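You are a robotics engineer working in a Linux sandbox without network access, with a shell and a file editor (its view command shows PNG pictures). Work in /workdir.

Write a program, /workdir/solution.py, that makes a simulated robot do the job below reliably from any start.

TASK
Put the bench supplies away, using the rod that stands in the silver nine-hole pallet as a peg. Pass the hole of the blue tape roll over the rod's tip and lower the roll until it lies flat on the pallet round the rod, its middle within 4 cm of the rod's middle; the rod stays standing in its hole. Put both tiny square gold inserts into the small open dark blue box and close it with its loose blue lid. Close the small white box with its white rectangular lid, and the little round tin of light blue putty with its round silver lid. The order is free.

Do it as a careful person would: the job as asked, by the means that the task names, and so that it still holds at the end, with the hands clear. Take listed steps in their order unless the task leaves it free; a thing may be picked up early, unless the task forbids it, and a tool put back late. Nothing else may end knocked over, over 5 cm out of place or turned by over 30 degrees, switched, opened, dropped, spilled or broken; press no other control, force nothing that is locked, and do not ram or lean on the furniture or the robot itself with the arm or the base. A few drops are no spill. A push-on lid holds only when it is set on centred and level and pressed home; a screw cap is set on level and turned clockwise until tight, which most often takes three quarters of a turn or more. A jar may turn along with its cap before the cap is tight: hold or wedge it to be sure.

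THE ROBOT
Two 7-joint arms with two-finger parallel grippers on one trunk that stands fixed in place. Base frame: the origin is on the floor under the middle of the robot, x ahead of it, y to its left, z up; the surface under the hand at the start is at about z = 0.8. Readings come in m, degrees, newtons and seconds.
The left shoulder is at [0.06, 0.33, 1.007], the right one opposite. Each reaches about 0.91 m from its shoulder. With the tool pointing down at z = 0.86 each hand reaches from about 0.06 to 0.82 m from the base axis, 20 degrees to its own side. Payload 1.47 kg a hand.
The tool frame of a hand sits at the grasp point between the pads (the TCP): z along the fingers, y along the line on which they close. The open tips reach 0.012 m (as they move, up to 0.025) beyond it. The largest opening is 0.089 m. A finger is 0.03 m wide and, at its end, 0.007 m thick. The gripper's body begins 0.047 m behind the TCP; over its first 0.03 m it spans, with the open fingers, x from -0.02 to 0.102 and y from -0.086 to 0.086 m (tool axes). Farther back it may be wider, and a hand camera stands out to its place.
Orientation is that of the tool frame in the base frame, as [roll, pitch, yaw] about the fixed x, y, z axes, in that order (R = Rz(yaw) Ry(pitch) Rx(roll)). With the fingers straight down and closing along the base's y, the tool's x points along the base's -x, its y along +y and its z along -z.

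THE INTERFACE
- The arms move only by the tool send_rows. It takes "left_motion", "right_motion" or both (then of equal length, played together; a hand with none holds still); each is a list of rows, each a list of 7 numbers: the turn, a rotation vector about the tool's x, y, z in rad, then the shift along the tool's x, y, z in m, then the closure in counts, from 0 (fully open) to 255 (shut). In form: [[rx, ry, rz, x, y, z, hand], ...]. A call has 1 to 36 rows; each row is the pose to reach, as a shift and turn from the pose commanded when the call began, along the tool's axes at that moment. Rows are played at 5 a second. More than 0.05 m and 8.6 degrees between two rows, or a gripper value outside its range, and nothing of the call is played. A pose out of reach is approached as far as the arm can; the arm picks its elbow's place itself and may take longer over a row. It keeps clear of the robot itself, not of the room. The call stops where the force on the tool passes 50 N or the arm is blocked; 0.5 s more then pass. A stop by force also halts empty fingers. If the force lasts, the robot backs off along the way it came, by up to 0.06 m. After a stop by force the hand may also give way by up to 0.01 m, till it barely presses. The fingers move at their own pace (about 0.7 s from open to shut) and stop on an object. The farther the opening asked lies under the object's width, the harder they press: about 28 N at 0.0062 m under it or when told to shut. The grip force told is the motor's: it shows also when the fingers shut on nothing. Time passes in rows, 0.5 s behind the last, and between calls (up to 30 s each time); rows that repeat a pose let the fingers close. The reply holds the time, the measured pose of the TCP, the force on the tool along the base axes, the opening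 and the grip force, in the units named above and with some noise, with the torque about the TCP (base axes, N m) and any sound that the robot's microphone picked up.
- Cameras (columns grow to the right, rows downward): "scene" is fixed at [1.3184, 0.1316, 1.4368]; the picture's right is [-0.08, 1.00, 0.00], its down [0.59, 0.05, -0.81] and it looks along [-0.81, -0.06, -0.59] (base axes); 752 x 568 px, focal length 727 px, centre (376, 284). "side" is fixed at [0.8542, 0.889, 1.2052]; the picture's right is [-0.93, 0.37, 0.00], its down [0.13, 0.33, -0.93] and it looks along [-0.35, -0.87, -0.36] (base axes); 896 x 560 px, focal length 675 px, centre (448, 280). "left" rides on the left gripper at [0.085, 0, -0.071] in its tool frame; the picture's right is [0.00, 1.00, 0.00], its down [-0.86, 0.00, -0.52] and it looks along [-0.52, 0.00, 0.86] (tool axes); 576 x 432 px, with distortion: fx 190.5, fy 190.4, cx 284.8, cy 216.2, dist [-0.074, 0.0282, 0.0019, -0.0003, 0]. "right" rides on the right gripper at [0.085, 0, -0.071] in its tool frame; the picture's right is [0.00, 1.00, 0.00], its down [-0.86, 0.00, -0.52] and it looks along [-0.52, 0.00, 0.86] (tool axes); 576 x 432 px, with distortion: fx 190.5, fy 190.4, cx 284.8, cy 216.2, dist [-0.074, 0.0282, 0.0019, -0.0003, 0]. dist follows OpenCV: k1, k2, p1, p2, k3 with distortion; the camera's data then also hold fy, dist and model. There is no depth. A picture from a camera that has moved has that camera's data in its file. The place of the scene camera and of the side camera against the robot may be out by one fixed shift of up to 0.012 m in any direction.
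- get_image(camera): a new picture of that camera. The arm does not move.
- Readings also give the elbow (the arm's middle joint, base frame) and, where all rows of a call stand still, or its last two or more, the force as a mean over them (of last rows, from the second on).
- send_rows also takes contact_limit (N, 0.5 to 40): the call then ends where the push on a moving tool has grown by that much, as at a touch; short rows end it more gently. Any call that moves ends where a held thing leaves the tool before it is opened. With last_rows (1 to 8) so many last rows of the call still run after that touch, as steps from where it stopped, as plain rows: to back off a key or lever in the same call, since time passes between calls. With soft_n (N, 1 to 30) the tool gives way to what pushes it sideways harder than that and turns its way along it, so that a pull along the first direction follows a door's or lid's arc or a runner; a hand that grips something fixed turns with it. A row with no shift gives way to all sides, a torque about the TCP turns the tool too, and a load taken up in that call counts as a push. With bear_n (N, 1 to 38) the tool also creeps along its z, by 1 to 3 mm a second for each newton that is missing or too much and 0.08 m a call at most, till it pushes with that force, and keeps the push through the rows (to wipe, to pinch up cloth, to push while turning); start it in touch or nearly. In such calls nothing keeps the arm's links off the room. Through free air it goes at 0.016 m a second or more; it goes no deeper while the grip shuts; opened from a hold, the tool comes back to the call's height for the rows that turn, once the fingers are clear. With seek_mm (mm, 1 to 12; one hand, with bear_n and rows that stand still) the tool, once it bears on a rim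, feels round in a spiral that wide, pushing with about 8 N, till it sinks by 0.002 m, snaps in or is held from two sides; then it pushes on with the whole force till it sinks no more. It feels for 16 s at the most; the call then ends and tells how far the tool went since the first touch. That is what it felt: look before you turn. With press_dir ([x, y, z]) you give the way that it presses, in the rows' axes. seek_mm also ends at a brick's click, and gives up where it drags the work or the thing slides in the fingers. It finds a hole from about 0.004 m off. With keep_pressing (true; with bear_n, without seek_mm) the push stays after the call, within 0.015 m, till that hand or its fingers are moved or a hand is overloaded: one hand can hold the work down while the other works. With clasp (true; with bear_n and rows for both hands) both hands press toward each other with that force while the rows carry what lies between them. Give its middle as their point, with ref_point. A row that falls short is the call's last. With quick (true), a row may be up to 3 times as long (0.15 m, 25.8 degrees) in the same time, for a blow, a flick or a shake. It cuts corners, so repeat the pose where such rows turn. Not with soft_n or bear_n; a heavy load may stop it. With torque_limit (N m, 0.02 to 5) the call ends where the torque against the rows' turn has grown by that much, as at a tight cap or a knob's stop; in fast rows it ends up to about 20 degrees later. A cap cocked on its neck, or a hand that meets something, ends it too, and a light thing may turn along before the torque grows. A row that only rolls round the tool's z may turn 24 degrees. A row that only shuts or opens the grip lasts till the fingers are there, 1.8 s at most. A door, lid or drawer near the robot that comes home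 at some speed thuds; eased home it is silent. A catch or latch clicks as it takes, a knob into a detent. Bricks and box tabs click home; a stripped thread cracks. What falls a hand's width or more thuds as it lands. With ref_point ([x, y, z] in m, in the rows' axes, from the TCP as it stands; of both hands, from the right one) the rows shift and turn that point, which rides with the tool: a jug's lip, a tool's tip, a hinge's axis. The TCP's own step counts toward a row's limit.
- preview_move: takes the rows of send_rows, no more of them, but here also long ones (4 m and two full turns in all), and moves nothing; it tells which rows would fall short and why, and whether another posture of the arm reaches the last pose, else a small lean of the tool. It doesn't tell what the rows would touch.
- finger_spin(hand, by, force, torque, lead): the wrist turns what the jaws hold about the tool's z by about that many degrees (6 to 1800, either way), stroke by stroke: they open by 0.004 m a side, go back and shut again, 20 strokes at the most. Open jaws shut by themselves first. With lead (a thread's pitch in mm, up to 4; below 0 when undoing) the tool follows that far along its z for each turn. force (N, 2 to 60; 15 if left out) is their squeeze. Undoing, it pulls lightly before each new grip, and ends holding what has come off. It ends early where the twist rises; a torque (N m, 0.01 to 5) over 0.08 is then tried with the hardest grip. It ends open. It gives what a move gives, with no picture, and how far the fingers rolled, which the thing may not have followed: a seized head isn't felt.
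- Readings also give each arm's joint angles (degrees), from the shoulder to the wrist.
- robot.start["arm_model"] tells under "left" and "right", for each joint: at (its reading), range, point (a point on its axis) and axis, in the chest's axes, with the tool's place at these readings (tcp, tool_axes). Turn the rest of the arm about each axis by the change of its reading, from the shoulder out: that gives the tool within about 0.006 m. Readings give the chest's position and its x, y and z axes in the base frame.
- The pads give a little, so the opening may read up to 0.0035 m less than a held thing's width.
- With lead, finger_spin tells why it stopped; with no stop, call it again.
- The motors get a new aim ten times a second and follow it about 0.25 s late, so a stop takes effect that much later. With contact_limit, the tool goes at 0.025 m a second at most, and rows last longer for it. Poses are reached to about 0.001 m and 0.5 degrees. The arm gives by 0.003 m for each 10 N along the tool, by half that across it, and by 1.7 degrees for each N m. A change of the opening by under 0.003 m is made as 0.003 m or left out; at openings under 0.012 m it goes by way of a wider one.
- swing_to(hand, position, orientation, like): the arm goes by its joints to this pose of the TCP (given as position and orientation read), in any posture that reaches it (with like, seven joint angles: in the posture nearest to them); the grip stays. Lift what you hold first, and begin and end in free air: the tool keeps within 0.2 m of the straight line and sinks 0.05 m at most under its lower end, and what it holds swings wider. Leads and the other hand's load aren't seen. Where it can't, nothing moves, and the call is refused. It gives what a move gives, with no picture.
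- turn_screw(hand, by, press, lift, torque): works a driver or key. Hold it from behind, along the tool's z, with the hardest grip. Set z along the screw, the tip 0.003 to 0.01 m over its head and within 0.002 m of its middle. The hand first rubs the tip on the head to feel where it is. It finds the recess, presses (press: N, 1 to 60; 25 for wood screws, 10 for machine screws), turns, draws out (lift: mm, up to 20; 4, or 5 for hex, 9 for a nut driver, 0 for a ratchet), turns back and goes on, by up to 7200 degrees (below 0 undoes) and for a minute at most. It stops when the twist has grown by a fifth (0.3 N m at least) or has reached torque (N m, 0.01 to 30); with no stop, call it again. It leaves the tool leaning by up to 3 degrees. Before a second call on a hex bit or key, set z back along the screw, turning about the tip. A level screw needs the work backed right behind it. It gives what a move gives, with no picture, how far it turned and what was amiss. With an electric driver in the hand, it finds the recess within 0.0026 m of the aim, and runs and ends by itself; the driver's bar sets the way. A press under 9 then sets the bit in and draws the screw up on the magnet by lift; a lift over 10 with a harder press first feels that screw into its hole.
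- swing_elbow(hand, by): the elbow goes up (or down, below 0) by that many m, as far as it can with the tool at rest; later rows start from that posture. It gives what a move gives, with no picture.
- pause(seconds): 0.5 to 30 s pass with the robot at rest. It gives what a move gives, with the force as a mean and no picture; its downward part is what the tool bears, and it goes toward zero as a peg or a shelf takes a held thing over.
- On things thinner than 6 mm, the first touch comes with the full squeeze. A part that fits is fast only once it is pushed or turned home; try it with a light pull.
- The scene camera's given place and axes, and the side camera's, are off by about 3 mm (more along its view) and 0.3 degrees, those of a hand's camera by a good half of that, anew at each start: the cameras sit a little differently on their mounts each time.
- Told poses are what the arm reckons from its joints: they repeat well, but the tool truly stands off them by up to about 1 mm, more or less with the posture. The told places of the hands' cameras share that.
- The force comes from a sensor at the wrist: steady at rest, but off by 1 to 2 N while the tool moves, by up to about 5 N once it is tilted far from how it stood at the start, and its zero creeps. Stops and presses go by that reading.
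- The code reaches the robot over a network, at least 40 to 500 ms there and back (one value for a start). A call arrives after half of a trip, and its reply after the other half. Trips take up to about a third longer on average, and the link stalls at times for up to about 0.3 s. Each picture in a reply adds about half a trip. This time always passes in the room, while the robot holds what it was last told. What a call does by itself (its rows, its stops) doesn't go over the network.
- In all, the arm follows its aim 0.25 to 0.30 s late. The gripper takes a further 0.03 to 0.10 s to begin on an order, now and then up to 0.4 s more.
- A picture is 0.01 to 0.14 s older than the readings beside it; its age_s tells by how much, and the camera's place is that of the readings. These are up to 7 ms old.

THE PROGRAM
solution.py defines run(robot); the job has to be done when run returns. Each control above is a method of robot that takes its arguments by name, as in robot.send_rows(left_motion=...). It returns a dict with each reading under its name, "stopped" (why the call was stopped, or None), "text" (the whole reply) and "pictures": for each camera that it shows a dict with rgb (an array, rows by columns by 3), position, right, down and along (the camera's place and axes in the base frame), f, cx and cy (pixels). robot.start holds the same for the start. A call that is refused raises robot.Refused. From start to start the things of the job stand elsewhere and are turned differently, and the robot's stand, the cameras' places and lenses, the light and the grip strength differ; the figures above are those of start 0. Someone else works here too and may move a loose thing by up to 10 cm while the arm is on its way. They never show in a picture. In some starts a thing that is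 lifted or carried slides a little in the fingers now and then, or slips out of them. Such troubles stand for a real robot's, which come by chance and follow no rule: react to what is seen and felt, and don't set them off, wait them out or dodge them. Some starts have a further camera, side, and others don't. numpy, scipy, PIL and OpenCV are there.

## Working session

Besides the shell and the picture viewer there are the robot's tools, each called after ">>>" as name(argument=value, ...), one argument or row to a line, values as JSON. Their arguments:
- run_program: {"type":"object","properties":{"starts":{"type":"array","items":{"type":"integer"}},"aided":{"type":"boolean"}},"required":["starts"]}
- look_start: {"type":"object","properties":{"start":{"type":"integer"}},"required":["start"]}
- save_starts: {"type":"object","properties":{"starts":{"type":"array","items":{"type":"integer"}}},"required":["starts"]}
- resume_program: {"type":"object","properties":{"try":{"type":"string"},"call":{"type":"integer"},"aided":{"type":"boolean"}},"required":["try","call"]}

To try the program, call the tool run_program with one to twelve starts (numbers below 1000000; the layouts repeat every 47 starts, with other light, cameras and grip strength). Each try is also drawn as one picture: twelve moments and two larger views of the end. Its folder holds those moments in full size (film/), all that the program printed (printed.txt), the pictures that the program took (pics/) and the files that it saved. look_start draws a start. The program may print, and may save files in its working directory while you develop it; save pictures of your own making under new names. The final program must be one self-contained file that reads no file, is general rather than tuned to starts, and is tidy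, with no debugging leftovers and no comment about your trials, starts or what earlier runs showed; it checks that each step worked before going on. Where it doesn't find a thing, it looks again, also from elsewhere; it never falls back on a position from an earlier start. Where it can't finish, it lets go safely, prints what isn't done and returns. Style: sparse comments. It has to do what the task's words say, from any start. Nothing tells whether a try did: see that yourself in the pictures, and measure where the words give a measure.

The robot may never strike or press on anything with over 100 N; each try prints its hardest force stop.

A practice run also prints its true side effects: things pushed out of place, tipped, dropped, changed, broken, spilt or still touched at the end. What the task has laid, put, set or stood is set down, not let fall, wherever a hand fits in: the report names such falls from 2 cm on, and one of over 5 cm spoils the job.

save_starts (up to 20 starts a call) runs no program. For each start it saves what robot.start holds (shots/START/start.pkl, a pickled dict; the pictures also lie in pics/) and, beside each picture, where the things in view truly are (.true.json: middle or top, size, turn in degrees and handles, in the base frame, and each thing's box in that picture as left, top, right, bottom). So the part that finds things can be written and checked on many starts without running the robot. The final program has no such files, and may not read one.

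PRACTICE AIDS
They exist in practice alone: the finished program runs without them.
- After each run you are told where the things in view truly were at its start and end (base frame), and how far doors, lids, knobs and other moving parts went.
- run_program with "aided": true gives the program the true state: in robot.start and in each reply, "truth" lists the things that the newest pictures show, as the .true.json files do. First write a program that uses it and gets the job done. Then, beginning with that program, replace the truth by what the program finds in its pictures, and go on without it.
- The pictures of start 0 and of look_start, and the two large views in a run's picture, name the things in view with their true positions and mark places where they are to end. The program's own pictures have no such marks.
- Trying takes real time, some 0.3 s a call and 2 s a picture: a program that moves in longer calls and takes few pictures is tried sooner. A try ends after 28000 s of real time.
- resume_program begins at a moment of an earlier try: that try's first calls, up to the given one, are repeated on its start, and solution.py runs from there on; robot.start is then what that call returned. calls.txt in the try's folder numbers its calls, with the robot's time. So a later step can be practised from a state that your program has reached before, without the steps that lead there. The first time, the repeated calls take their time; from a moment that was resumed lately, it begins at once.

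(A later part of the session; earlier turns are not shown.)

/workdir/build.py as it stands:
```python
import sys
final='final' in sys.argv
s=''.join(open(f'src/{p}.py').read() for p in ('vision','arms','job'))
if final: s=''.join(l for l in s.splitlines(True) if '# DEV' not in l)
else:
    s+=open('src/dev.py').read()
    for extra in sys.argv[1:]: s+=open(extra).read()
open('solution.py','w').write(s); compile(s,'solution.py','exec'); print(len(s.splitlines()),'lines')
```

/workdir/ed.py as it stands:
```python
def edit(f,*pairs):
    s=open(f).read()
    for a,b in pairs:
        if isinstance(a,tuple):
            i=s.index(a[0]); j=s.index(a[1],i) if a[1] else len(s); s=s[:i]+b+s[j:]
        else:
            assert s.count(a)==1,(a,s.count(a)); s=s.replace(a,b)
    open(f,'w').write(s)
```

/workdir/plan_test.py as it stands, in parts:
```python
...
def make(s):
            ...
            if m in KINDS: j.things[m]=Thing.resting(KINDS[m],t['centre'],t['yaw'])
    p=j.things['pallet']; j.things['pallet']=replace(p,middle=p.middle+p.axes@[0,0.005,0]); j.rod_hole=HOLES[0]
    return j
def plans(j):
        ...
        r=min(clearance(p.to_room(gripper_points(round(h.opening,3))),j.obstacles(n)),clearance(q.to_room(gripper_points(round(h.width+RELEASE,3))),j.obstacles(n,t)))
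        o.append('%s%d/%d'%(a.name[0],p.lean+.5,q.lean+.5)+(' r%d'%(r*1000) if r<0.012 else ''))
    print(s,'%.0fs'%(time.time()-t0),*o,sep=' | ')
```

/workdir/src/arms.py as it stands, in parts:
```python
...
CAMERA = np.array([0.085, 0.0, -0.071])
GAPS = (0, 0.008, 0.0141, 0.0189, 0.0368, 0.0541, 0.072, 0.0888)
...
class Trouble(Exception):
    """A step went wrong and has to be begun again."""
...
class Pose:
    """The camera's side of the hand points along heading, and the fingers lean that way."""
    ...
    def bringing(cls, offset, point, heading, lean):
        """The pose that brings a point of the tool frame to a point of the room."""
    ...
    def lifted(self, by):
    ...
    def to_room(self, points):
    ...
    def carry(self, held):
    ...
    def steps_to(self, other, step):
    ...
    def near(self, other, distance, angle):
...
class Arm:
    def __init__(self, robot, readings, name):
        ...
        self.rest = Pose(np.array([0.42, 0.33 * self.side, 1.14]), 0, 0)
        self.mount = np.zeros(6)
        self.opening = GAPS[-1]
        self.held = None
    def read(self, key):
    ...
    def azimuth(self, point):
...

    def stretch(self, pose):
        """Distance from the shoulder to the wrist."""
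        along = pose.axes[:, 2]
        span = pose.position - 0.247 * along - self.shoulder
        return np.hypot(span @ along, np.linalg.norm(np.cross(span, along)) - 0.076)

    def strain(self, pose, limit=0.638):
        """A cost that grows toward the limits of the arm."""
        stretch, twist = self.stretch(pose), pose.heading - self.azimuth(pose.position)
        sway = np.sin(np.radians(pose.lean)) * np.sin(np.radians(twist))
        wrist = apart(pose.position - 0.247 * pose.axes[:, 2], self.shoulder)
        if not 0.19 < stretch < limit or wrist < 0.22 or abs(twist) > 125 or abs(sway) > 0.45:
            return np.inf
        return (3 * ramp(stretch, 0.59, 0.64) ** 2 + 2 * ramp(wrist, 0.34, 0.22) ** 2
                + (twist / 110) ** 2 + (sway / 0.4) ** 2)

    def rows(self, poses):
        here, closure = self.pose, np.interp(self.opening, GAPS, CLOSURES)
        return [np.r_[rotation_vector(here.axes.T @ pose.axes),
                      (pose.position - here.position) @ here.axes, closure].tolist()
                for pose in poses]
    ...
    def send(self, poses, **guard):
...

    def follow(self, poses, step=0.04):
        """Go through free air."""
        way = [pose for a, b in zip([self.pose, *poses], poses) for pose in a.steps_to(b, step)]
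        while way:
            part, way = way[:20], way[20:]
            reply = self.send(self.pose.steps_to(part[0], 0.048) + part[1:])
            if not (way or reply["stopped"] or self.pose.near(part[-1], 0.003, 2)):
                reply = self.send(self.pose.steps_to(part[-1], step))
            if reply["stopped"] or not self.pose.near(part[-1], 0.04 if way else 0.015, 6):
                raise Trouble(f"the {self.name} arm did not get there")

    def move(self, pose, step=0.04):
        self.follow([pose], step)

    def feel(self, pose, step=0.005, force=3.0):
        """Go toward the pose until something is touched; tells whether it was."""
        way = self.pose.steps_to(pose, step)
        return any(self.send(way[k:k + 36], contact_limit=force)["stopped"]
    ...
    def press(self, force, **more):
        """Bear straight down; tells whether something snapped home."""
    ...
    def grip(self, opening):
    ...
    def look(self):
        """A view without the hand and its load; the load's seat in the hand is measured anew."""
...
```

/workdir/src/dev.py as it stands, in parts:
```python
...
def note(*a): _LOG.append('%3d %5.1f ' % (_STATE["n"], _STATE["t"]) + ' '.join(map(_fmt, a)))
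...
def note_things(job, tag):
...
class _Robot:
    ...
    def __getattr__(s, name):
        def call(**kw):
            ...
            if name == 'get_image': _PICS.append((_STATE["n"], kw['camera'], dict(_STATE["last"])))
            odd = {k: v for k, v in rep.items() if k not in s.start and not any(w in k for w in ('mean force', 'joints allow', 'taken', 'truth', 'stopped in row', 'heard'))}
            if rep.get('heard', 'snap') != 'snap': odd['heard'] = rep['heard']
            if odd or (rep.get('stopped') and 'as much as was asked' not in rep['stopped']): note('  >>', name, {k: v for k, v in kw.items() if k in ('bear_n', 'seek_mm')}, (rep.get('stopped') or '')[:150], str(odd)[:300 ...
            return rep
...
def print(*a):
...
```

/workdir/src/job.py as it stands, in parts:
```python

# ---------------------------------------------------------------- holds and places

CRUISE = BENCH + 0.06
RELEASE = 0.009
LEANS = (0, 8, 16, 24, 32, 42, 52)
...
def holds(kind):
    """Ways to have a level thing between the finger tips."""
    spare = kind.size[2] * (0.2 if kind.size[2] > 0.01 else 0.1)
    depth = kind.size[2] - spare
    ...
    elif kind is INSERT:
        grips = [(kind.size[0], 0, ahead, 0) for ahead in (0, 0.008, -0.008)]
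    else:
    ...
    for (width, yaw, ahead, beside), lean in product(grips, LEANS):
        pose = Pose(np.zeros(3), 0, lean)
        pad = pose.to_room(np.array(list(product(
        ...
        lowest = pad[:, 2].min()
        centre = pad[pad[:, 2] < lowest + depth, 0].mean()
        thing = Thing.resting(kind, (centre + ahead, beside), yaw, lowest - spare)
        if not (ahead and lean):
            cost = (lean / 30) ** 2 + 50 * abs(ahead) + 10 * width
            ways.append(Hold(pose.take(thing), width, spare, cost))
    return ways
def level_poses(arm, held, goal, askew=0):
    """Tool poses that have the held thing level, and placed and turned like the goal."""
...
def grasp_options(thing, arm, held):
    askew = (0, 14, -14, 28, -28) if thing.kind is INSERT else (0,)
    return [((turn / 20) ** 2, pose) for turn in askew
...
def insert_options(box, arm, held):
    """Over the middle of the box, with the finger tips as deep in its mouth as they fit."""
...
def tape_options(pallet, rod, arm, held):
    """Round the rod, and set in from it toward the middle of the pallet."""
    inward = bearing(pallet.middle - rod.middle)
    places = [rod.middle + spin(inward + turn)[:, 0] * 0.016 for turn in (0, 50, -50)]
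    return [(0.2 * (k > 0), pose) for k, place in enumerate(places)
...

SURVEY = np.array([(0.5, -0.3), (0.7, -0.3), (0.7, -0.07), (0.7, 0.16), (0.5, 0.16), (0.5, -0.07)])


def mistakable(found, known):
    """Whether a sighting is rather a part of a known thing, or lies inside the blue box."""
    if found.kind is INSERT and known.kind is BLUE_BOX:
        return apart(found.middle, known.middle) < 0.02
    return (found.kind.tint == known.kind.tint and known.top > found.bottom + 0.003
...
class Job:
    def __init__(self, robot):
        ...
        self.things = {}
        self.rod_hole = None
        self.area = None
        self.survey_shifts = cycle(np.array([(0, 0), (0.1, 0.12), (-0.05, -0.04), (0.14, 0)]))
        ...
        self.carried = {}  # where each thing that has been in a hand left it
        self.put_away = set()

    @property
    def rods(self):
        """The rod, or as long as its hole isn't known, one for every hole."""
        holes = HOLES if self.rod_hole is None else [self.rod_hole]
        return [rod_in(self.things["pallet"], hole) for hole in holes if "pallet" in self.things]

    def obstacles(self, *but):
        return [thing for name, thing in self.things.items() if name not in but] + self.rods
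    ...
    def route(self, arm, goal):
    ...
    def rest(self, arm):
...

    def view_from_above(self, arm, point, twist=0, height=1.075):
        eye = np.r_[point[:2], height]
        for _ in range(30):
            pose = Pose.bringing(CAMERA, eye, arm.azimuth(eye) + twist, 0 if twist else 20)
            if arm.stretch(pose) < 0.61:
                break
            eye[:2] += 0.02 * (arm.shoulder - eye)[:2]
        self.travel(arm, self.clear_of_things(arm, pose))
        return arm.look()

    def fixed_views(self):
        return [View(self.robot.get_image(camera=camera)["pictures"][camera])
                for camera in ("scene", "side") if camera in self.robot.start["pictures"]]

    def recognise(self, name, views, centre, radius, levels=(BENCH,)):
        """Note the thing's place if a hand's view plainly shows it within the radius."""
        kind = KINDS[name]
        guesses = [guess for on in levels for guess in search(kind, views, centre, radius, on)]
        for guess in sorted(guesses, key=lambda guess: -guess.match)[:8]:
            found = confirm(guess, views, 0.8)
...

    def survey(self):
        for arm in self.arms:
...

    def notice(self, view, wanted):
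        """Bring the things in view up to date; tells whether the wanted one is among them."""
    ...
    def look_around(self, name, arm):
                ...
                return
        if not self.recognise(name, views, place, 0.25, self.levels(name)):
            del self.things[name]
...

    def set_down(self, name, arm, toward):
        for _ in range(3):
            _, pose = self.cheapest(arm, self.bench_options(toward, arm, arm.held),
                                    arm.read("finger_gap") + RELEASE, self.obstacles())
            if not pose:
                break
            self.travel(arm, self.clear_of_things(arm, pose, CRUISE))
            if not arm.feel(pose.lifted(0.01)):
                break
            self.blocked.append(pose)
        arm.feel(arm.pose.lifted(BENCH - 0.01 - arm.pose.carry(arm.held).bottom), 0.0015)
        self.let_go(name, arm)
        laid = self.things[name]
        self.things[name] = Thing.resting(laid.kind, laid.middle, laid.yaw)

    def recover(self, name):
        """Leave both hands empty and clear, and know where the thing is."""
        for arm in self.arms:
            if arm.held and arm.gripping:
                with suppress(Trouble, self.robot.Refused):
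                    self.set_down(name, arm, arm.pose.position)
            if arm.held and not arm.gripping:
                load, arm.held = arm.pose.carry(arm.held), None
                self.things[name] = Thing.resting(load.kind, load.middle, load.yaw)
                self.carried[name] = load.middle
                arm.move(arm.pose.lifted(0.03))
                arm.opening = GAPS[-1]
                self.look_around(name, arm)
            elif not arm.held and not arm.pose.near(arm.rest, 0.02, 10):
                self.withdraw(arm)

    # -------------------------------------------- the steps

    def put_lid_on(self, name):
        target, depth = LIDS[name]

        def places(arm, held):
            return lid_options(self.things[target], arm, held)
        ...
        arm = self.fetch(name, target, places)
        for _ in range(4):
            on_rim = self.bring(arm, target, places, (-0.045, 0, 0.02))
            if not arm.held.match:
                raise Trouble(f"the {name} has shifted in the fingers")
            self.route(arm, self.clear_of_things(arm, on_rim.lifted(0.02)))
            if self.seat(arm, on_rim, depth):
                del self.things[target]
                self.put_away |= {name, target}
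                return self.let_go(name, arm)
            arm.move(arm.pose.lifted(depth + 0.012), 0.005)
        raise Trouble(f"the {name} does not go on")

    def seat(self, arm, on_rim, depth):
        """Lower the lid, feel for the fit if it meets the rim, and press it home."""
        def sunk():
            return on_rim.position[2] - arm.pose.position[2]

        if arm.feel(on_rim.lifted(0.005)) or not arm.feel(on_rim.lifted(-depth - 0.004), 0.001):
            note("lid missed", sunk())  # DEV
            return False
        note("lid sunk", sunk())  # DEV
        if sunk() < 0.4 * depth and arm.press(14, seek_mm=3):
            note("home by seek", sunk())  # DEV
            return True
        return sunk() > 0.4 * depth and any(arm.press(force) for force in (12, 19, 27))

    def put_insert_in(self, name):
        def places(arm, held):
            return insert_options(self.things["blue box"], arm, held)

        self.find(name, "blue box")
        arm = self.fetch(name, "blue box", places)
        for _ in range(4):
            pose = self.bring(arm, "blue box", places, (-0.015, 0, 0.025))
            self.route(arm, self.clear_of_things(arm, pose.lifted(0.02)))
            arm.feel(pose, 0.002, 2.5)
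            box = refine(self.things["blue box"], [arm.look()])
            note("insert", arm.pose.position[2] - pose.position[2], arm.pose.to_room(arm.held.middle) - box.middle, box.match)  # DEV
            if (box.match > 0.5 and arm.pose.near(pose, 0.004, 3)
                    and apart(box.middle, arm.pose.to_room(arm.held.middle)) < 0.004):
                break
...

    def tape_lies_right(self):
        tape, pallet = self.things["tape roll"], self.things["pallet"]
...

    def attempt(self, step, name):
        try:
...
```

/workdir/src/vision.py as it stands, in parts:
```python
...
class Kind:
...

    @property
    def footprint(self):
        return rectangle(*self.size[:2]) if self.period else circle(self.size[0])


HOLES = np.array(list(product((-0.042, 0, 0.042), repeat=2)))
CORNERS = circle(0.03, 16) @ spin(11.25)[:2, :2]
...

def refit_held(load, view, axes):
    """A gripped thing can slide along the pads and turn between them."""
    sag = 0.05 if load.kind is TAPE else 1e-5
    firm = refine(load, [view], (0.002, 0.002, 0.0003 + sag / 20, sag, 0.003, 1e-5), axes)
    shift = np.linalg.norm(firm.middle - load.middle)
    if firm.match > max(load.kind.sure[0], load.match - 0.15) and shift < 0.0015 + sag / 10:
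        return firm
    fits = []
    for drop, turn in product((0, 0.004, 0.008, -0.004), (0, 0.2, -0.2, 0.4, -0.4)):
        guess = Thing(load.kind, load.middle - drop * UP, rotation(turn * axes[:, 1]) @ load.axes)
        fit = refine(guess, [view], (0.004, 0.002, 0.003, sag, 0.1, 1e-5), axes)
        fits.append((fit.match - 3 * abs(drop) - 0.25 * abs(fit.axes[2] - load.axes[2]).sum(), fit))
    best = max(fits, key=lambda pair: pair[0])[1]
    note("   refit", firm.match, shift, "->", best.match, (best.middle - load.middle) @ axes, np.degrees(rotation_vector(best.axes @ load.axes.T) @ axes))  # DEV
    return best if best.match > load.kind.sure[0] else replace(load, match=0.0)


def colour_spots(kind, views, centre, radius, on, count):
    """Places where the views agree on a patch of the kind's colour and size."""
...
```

```bash
cd /workdir && python3 - <<'E'
from ed import edit
edit('src/vision.py',
(('def refit_held','def colour_spots'),'''def refit_held(load, view, axes):
    """A gripped thing can slide along the pads and turn between them."""
    sag = 0.05 if load.kind is TAPE else 1e-5
    firm = refine(load, [view], (0.002, 0.002, 0.0003 + sag / 20, sag, 0.003, 1e-5), axes)
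    stayed = np.linalg.norm(firm.middle - load.middle) < 0.0015 + sag / 10
    if stayed and firm.match > 0.9:
        return firm
    fits = [(firm.match + (0.08 if stayed else -0.03), firm)]
    for drop, turn in product((0, 0.004, 0.008, -0.004), (0, 0.2, -0.2, 0.4, -0.4)):
        guess = Thing(load.kind, load.middle - drop * UP, rotation(turn * axes[:, 1]) @ load.axes)
        fit = refine(guess, [view], (0.004, 0.002, 0.003, sag, 0.1, 1e-5), axes)
        fits.append((fit.match - 8 * abs(drop) - 0.25 * abs(fit.axes[2] - load.axes[2]).sum(), fit))
    best = max(fits, key=lambda pair: pair[0])[1]
    if best is not firm or best.match < 0.5: note("   refit", firm.match, stayed, "->", best.match, (best.middle - load.middle) @ axes, np.degrees(rotation_vector(best.axes @ load.axes.T) @ axes))  # DEV
    return best if best.match > 0.42 else replace(load, match=0.0)


'''))
edit('src/arms.py',
('''        self.mount = np.zeros(6)
        self.opening''','''        self.rightmost = 0  # the azimuth up to which the room is known to be free
        self.mount = np.zeros(6)
        self.opening'''),
('''    @property
    def numbers(self):''','''    @property
    def wrist(self):
        return self.position - 0.247 * self.axes[:, 2]

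    @property
    def numbers(self):'''),
(('    def stretch(self, pose):','    def rows(self'),'''    def stretch(self, pose):
        """Distance from the shoulder to the end of the forearm."""
        along, span = pose.axes[:, 2], pose.wrist - self.shoulder
        return np.hypot(span @ along, np.linalg.norm(np.cross(span, along)) - 0.076)

    def overhang(self, pose):
        """Degrees by which the forearm, which bows out to the right, leaves the free room."""
        return max(self.rightmost + 4 - self.azimuth(pose.wrist), 0)

    def strain(self, pose, limit=0.638):
        """A cost that grows toward the limits of the arm."""
        stretch, twist = self.stretch(pose), pose.heading - self.azimuth(pose.position)
        sway = np.sin(np.radians(pose.lean)) * np.sin(np.radians(twist))
        radius = apart(pose.wrist, self.shoulder)
        if not 0.19 < stretch < limit or radius < 0.22 or abs(twist) > 125 or abs(sway) > 0.45:
            return np.inf
        return (3 * ramp(stretch, 0.59, 0.64) ** 2 + 2 * ramp(radius, 0.34, 0.22) ** 2
                + (twist / 110) ** 2 + (sway / 0.4) ** 2 + (self.overhang(pose) / 3) ** 2)

'''),
(('    def follow(self','    def move(self'),'''    def follow(self, poses, step=0.04):
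        """Go through free air."""
        way = [pose for a, b in zip([self.pose, *poses], poses) for pose in a.steps_to(b, step)]
        for k in range(0, len(way), 20):
            self.glide(way[k:k + 20], 0.04)
        if not self.pose.near(way[-1], 0.003, 2):
            self.glide(way[-1:], 0.015)

    def glide(self, way, slack):
        reply = self.send(self.pose.steps_to(way[0], 0.048) + way[1:])
        if "leant on" in reply["text"] and self.overhang(self.pose):
            self.rightmost += 5
            raise Trouble(f"the {self.name} arm touched something")
        if reply["stopped"] or not self.pose.near(way[-1], slack, 6):
            raise Trouble(f"the {self.name} arm did not get there")

'''))
edit('src/job.py',
("for ahead in (0, 0.008, -0.008)]","for ahead in (0, 0.008, -0.008, 0.012, -0.012)]"),
("(0, 14, -14, 28, -28) if","(0, 14, -14, 28, -28, 40, -40) if"),
("[:, 0] * 0.016 for","[:, 0] * 0.015 for"),
(('SURVEY = ','\n\n\ndef mistakable'),'''SURVEY = np.array([(0.5, -0.28), (0.7, -0.28), (0.7, -0.06), (0.7, 0.16), (0.5, 0.16), (0.5, -0.06)])'''),
("        self.rod_hole = None\n","        self.rod_offset = None\n"),
("        self.put_away = set()\n","        self.gold = 0\n        self.put_away = set()\n"),
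(('        holes = HOLES if','    def obstacles'),'''        rods = [rod_in(self.things["pallet"], hole) for hole in HOLES if "pallet" in self.things]
        if not rods or self.rod_offset is None:
            return rods
        place = self.things["pallet"].middle + self.rod_offset
        return [min(rods, key=lambda rod: apart(rod.middle, place))]

'''),
(('    def view_from_above','    def fixed_views'),'''    def view_from_above(self, arm, point, twist=0, height=1.075):
        eye = np.r_[point[:2], height]
        for _ in range(80):
            pose = Pose.bringing(CAMERA, eye, arm.azimuth(eye) + twist, 0 if twist else 20)
            if arm.stretch(pose) > 0.61:
                eye[:2] += 0.02 * (arm.shoulder - eye)[:2]
            elif arm.overhang(pose) > 3:
                eye = arm.shoulder + spin(1) @ (eye - arm.shoulder)
        self.travel(arm, self.clear_of_things(arm, pose))
        return arm.look()

'''),
(('    def survey(self):','    def notice'),'''    def locate_area(self, views):
        guesses = [guess.middle for kind in KINDS.values() if kind is not INSERT
                   for guess in search(kind, views, (0.45, 0), 0.75, count=3)[:1]]
        self.area = spin(np.clip(bearing(np.median(guesses or [UP], axis=0)), -50, 50))
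        for arm in self.arms:
            if arm.azimuth(0.5 * self.area[:, 0]) < 22:
                arm.rightmost = min(0, arm.azimuth(self.area @ (*SURVEY[0], 0)))

    def survey(self):
        """Look over the whole bench for all that isn't known."""
        for arm in self.arms:
            arm.opening = GAPS[-1]
            self.rest(arm)
        views = self.fixed_views()
        if self.area is None:
            self.locate_area(views + [arm.look() for arm in self.arms])
        spots = (SURVEY + next(self.survey_shifts)) @ self.area[:2, :2].T
        for arm in self.arms:
            mine = [spot for spot in spots if self.nearest_arm(spot) is arm]
            views += [self.view_from_above(arm, spot) for spot in mine]
            if mine:
                middle = (np.mean(mine, axis=0) + 0.45 * self.area[:2, 0]) / 2
                views += [self.view_from_above(arm, middle, twist) for twist in (70, -70)]
        centre = 0.6 * self.area[:, 0]
        wanted = [name for name in KINDS if name not in {*self.things, *self.put_away}]
        for name in [name for name in wanted if not self.recognise(name, views, centre, 0.7)]:
            note("MISSING at first", name)  # DEV
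            for guess in search(KINDS[name], views, centre, 0.65)[:2]:
                views.append(self.view_from_above(self.nearest_arm(guess.middle), guess.middle))
            self.recognise(name, views, centre, 0.7)
        self.adjust(views)
        note_things(self, "survey")  # DEV

    def adjust(self, views):
        """Calibrate the hands' cameras on the things, and tell the rod's hole and the free room."""
        marks = [thing for thing in self.things.values() if thing.bottom < BENCH + 0.002]
        for arm in self.arms:
            calibrate(arm.mount, marks, [view for view in views if view.mount is arm.mount])
            arm.rightmost = min([arm.rightmost] + [arm.azimuth(mark.middle) for mark in marks])
        for name, thing in self.things.items():
            self.things[name] = confirm(thing, views, 0.8) or thing
        self.known_bench += [thing.middle[:2] for thing in self.things.values()]
        if "pallet" in self.things:
            rod = max(self.rods, key=lambda rod: rod_contrast(rod, views))
            self.rod_offset = rod.middle - self.things["pallet"].middle

'''),
('''    def recognise(self, name, views, centre, radius, levels=(BENCH,)):
        """Note the thing's place if a hand's view plainly shows it within the radius."""
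        kind = KINDS[name]
        guesses = [guess for on in levels for guess in search(kind, views, centre, radius, on)]
''','''    def recognise(self, name, views, centre, radius, levels=None):
        """Note the thing's place if a hand's view plainly shows it within the radius."""
        guesses = [guess for on in levels or self.levels(name)
                   for guess in search(KINDS[name], views, centre, radius, on)]
'''),
("self.recognise(name, views, place, 0.25, self.levels(name))","self.recognise(name, views, place, 0.25)"),
(('    def set_down(self','    # -------------------------------------------- the steps'),'''    def set_down(self, name, arm, toward):
        for _ in range(3):
            _, pose = self.cheapest(arm, self.bench_options(toward, arm, arm.held),
                                    arm.read("finger_gap") + RELEASE, self.obstacles())
            if not pose:
                break
            self.travel(arm, self.clear_of_things(arm, pose, CRUISE))
            if not arm.feel(pose.lifted(0.01)):
                break
            self.blocked.append(pose)
        self.lower_and_let_go(name, arm)

    def lower_and_let_go(self, name, arm):
        arm.feel(arm.pose.lifted(BENCH - 0.01 - arm.pose.carry(arm.held).bottom), 0.0015)
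        self.let_go(name, arm)
        laid = self.things[name]
        self.things[name] = Thing.resting(laid.kind, laid.middle, laid.yaw)

    def recover(self, name):
        """Leave both hands empty and clear, and know where the thing is."""
        for arm in self.arms:
            aside = partial(self.set_down, toward=arm.pose.position)
            for put_down in (aside, aside, self.lower_and_let_go):
                if arm.held and arm.gripping:
                    with suppress(Trouble, self.robot.Refused):
                        put_down(name, arm)
            if arm.held and not arm.gripping:
                load, arm.held = arm.pose.carry(arm.held), None
                self.things[name] = Thing.resting(load.kind, load.middle, load.yaw)
                self.carried[name] = load.middle
                arm.move(arm.pose.lifted(0.03))
                arm.opening = GAPS[-1]
                self.look_around(name, arm)
            elif not arm.held and not arm.pose.near(arm.rest, 0.02, 10):
                self.withdraw(arm)

'''),
(('''        for _ in range(4):
            on_rim = self.bring''','    def tape_lies_right'),'''        for _ in range(4):
            on_rim = self.bring(arm, target, places, (-0.045, 0, 0.02))
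            self.route(arm, self.clear_of_things(arm, on_rim.lifted(0.02)))
            entered, snapped = self.seat(arm, on_rim, depth)
            if entered:
                self.let_go(name, arm)
                if snapped or self.press_home(arm, self.things[target], self.things[name], depth):
                    del self.things[target]
                    self.put_away |= {name, target}
                    return
                break
            arm.move(arm.pose.lifted(depth + 0.012), 0.005)
            if not arm.held.match:
                break
        raise Trouble(f"the {name} does not go on")

    def seat(self, arm, on_rim, depth):
        """Lower the lid, feel for the fit and press; tells whether it entered and snapped."""
        def entered():
            note("lid sunk", on_rim.position[2] - arm.pose.position[2])  # DEV
            return on_rim.position[2] - arm.pose.position[2] > 0.4 * depth

        if arm.feel(on_rim.lifted(0.005)) or not arm.feel(on_rim.lifted(-depth - 0.004), 0.001):
            note("lid missed", on_rim.position[2] - arm.pose.position[2])  # DEV
            return False, False
        snapped = not entered() and arm.press(14, seek_mm=3)
        snapped = snapped or entered() and any(arm.press(force) for force in (12, 18))
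        return snapped or entered(), snapped

    def press_home(self, arm, box, lid, depth):
        """Press the lid's middle with shut fingers; tells whether it then lies as low as shut."""
        here = arm.pose
        tip = np.array([-0.015 * np.clip(here.lean / 4, -1, 1), 0, finger_reach(0)])
        top = np.r_[lid.middle[:2], box.top + lid.kind.size[2] - depth]
        shut = Pose.bringing(tip, top, here.heading, here.lean)
        arm.move(here.lifted(max(0, shut.position[2] + 0.025 - here.position[2])))
        arm.grip(0)
        arm.move(shut.lifted(0.025))
        touched = arm.feel(shut.lifted(-0.005), 0.0015)
        height = arm.pose.position[2] - shut.position[2]
        home = touched and height < 0.8 * depth and (arm.press(28) or height < 0.002)
        note("press home", touched, height, home)  # DEV
        self.withdraw(arm)
        return home

    def put_insert_in(self, name):
        if name in self.things or name not in self.carried:
            self.lay_insert_in(name)
        self.find("blue box")
        place = self.things["blue box"].middle
        view = self.view_from_above(self.nearest_arm(place), place, height=1.0)
        self.notice(view, "blue box")
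        before, self.gold = self.gold, gold_inside(self.things["blue box"], view)
        note("gold", self.gold)  # DEV
        if not self.recognise(name, [view], place, 0.15, [BENCH]) and self.gold < before + 0.02:
            self.survey()
        if name in self.things or apart(self.carried[name], place) > 0.06:
            raise Trouble(f"the {name} is not in the box")
        self.put_away.add(name)

    def lay_insert_in(self, name):
        def places(arm, held):
            return insert_options(self.things["blue box"], arm, held)

        self.find(name, "blue box")
        arm = self.fetch(name, "blue box", places)
        for _ in range(4):
            pose = self.bring(arm, "blue box", places, (-0.015, 0, 0.025))
            self.route(arm, self.clear_of_things(arm, pose.lifted(0.02)))
            arm.feel(pose, 0.002, 2.5)
            box = refine(self.things["blue box"], [arm.look()])
            note("insert", arm.pose.position[2] - pose.position[2], arm.pose.to_room(arm.held.middle) - box.middle, box.match)  # DEV
            if (box.match > 0.5 and arm.pose.near(pose, 0.004, 3)
                    and apart(box.middle, arm.pose.to_room(arm.held.middle)) < 0.004):
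                self.let_go(name, arm)
                del self.things[name]
                return
            arm.move(arm.pose.lifted(0.025), 0.01)
        raise Trouble(f"the {name} could not be brought over the box")

    def put_tape_on(self, name):
        def places(arm, held):
            return tape_options(self.things["pallet"], self.rods[0], arm, held)

        self.find(name, "pallet")
        arm = self.fetch(name, "pallet", places)
        for _ in range(3):
            pose = self.bring(arm, "pallet", places, (0, 0, 0.097))
            arm.move(pose.lifted(0.092))
            if not arm.feel(pose.lifted(0.015)) and arm.feel(pose.lifted(-0.01), 0.0015):
                break
            note("tape missed", arm.pose.position[2] - pose.position[2])  # DEV
            arm.move(pose.lifted(0.097), 0.015)
        else:
            raise Trouble(f"the {name} does not go over the rod")
        note("tape", arm.pose.position[2] - pose.position[2], "pallet", self.things["pallet"].match)  # DEV
        self.let_go(name, arm)
        place = self.things[name].middle
        self.things[name] = Thing.resting(TAPE, place, on=self.things["pallet"].top)
        if not self.notice(self.view_from_above(arm, place), name):
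            self.look_around(name, arm)
        tape = self.things[name]
        if (abs(tape.bottom - self.things["pallet"].top) > 0.005
                or apart(tape.middle, self.rods[0].middle) > 0.026):
            raise Trouble(f"the {name} does not lie round the rod")
        self.put_away.add(name)

'''),
(('    def tape_lies_right','    def attempt'),''),
)
edit('src/dev.py',("'stopped in row', 'heard')","'stopped in row', 'heard', 'so far')"),
("(rep.get('stopped') or '')[:150], str(odd)[:300])","(rep.get('stopped') or '').split(';')[0][-40:], str(odd).replace('tool went since the first touch', 'went')[:200])"))
edit('plan_test.py',("j.rod_hole=HOLES[0]","j.rod_offset=p.axes[:,:2]@HOLES[0]\n    for a in j.arms: a.rightmost=min(0,*(a.azimuth(t.middle) for t in j.things.values()))"),
("+(' r%d'%(r*1000) if r<0.012 else ''))","+(' r%d'%(r*1000) if r<0.012 else '')+(' az%d,%d/%d h%d'%(a.azimuth(p.wrist),a.azimuth(q.wrist),a.rightmost,q.heading) if min(a.azimuth(p.wrist),a.azimuth(q.wrist))<a.rightmost+5 else ''))"))
E
python3 build.py && python3 plan_test.py
```

```text
1408 lines
0 | 1s | l0/0 | l0/0 | l0/0 | l8/0 r10 | l24/0 | r24/24 r10
1 | 1s | l0/0 | l0/0 | r0/0 | l8/0 | l8/0 | r24/24
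2 | 1s | l0/0 | l0/0 | r0/0 | l16/16 | r16/16 | r32/32
3 | 1s | l0/0 | l0/0 | ? | l8/0 | l8/0 | r32/32 r11
4 | 1s | l0/0 | l0/0 | l0/0 | l16/0 | l8/0 | r24/24 az14,-7/-11 h20
5 | 1s | l0/0 | l0/0 | ? | l0/32 | l0/32 | r24/24 r11
6 | 1s | l0/0 | l0/0 | r32/32 | l32/16 | l16/16 | r24/24 r11
7 | 1s | l0/0 | l0/0 | r0/0 | l16/8 | l8/0 | r24/24 r10
8 | 1s | l0/0 | l8/8 | l0/0 | l16/16 | l16/16 | r24/24
9 | 1s | l0/0 | l0/0 | r0/0 | l8/0 | l8/0 | l24/24
10 | 1s | r0/0 | r0/0 | r0/0 | r16/0 | r8/0 | r24/24 r11
11 | 1s | l0/0 | l0/0 | r0/0 | l16/8 | l8/0 | r52/52 r8
12 | 1s | l0/0 | l0/0 | r0/0 | l16/24 | l0/24 | r32/32 az31,1/0 h0
13 | 1s | l8/8 | l0/0 | r0/0 | l8/0 | l16/0 | r24/24 r9 az10,-2/-5 h-20
14 | 1s | l0/0 | l0/0 | l0/0 | l32/24 | l16/24 | r32/32 az28,3/0 h0
15 | 1s | l0/0 | l0/0 | r0/0 | l24/8 | l8/0 | r42/42 r4
16 | 1s | l0/0 | l0/0 | r0/0 | l24/0 | l16/0 | r24/24
17 | 1s | l0/0 | l16/16 | l32/32 | l8/16 | l32/16 r10 | l32/32 az-27,-38/-40 h-40
18 | 1s | r0/0 | l0/0 | r8/8 | l16/24 | l0/24 | r24/24 r10 az23,3/0 h-20
19 | 1s | l0/0 | l0/0 | r0/0 | l16/0 | l8/0 | r24/24
20 | 1s | l0/0 | l8/8 | ? | l0/24 | l16/16 | r16/16 r4 az23,4/0 h60
21 | 1s | l0/0 | l0/0 | r0/0 | l8/0 r11 | l8/0 | r24/24
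22 | 1s | l0/0 | l0/0 | l0/0 | l16/16 | l0/24 | r24/24 r9
23 | 1s | l0/0 | l16/16 | r0/0 | l0/32 r7 | l32/24 r11 | r24/24 r11
24 | 1s | l0/0 | l8/8 | r0/0 | l8/8 | l24/8 | r24/24 r10
25 | 2s | l0/0 | l0/0 | r0/0 | l8/0 | l8/0 | l24/24 az-16,-41/-44 h-60
26 | 2s | l0/0 | l0/0 | r0/0 | l16/16 | l16/16 | r16/16 r5
27 | 1s | l0/0 | l8/8 r9 | l0/0 | l8/0 | l16/16 | r24/24
28 | 1s | l0/0 | l0/0 | l0/0 | l0/0 | l8/0 | r24/24 r10
29 | 1s | l0/0 | l0/0 | l0/0 az-46,-19/-50 h-20 | l8/0 | r24/16 r6 | r24/24 r10
30 | 1s | r0/0 | r0/0 | r0/0 | r0/32 | r16/32 | r16/16 r5 az-25,-58/-58 h60
```

```bash
cd /workdir && python3 - <<'E'
from ed import edit
edit('src/job.py',
(('''    inward = bearing(pallet.middle - rod.middle)''','\n\n# -------------------------------------------------------------'),'''    inward, options = bearing(pallet.middle - rod.middle), []
    for turn in (0, 40, -40, 72, -72):
        place = rod.middle + spin(inward + turn)[:, 0] * (0.013 + 0.005 * abs(turn) / 72)
        goal = Thing.resting(TAPE, place, on=pallet.top)
        options += [((turn / 100) ** 2, pose) for pose in level_poses(arm, held, goal)]
    return options
'''),
(('''    spare = kind.size[2] * (0.2''','''        pose = Pose(np.zeros(3), 0, lean)'''),'''    spares = [kind.size[2] * (0.2 if kind.size[2] > 0.01 else 0.1)]
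    if kind is TAPE:
        grips, spares = [(0.0208, 0, 0, side * 0.0455) for side in (1, -1)], [0.005, 0.011]
    elif kind is INSERT:
        grips = [(kind.size[0], 0, ahead, 0) for ahead in (0, 0.008, -0.008, 0.012, -0.012)]
    else:
        grips = [(kind.size[0], 90, 0, 0), (kind.size[1], 0, 0, 0)][:2 if kind.period else 1]
    ways = []
    for (width, yaw, ahead, beside), spare, lean in product(grips, spares, LEANS):
'''),
("pad[pad[:, 2] < lowest + depth, 0]","pad[pad[:, 2] < lowest + kind.size[2] - spare, 0]"),
("+ 10 * width\n","+ 10 * width + 150 * spare\n"))
E
python3 build.py; cat > t11.py <<'E'
from plan_test import *
rows=[]
for s in range(31):
  o=[]
  for k in range(4):
    j=make(s); j.rod_offset=spin(90*k)@j.rod_offset
    n,t,pl=plans(j)[-1]
    g=j.choose_grasp(n,t,pl)
    if not g: o.append('NONE'); continue
    a,h,p=g; c,q=j.cheapest(a,pl(a,h.held),h.width+RELEASE,j.obstacles(n,t))
    r=clearance(q.to_room(gripper_points(round(h.width+RELEASE,3))),j.obstacles(n,t))
    o.append('%s l%d h%d s%d r%d m%d'%(a.name[0],q.lean+.5,q.heading,h.spare*1000,r*1000,min(a.azimuth(p.wrist),a.azimuth(q.wrist))-a.rightmost))
  if s in (4,11,12,13,15,17,20,24,25,26,30): print(s,*o,sep=' | ')
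E
python3 t11.py
```

```text
1409 lines
4 | r l24 h0 s5 r15 m10 | r l24 h-120 s5 r13 m12 | r l24 h-20 s5 r11 m3 | r l24 h-20 s5 r10 m4
11 | r l42 h-20 s5 r10 m7 | r l24 h-20 s5 r12 m7 | r l24 h-20 s5 r10 m6 | r l24 h20 s5 r11 m6
12 | r l24 h40 s5 r12 m3 | r l24 h-40 s5 r9 m11 | r l24 h-20 s5 r12 m4 | r l24 h0 s5 r13 m7
13 | r l24 h20 s5 r14 m5 | r l24 h-80 s5 r10 m13 | r l24 h-40 s5 r12 m5 | r l24 h-20 s5 r10 m6
15 | r l24 h-60 s5 r7 m12 | r l24 h-40 s5 r13 m4 | r l24 h-20 s5 r11 m6 | r l24 h-20 s5 r15 m3
17 | r l24 h-20 s5 r11 m22 | r l24 h20 s5 r13 m12 | r l24 h20 s5 r12 m19 | r l16 h60 s5 r7 m15
20 | r l24 h40 s5 r9 m6 | r l24 h-40 s5 r12 m16 | r l24 h0 s5 r13 m4 | r l24 h20 s5 r12 m9
24 | r l24 h-80 s5 r13 m13 | r l24 h-20 s5 r11 m3 | r l24 h-20 s5 r13 m8 | r l24 h20 s5 r12 m7
25 | l l24 h-60 s5 r10 m2 | r l24 h20 s5 r12 m32 | r l24 h20 s5 r10 m28 | r l24 h40 s5 r14 m28
26 | r l16 h20 s5 r8 m12 | r l16 h-100 s5 r8 m12 | r l24 h-40 s5 r11 m12 | r l24 h-20 s5 r13 m12
30 | r l8 h0 s11 r6 m5 | r l16 h-120 s5 r8 m11 | r l24 h-80 s5 r9 m7 | r l24 h-40 s5 r13 m8
```

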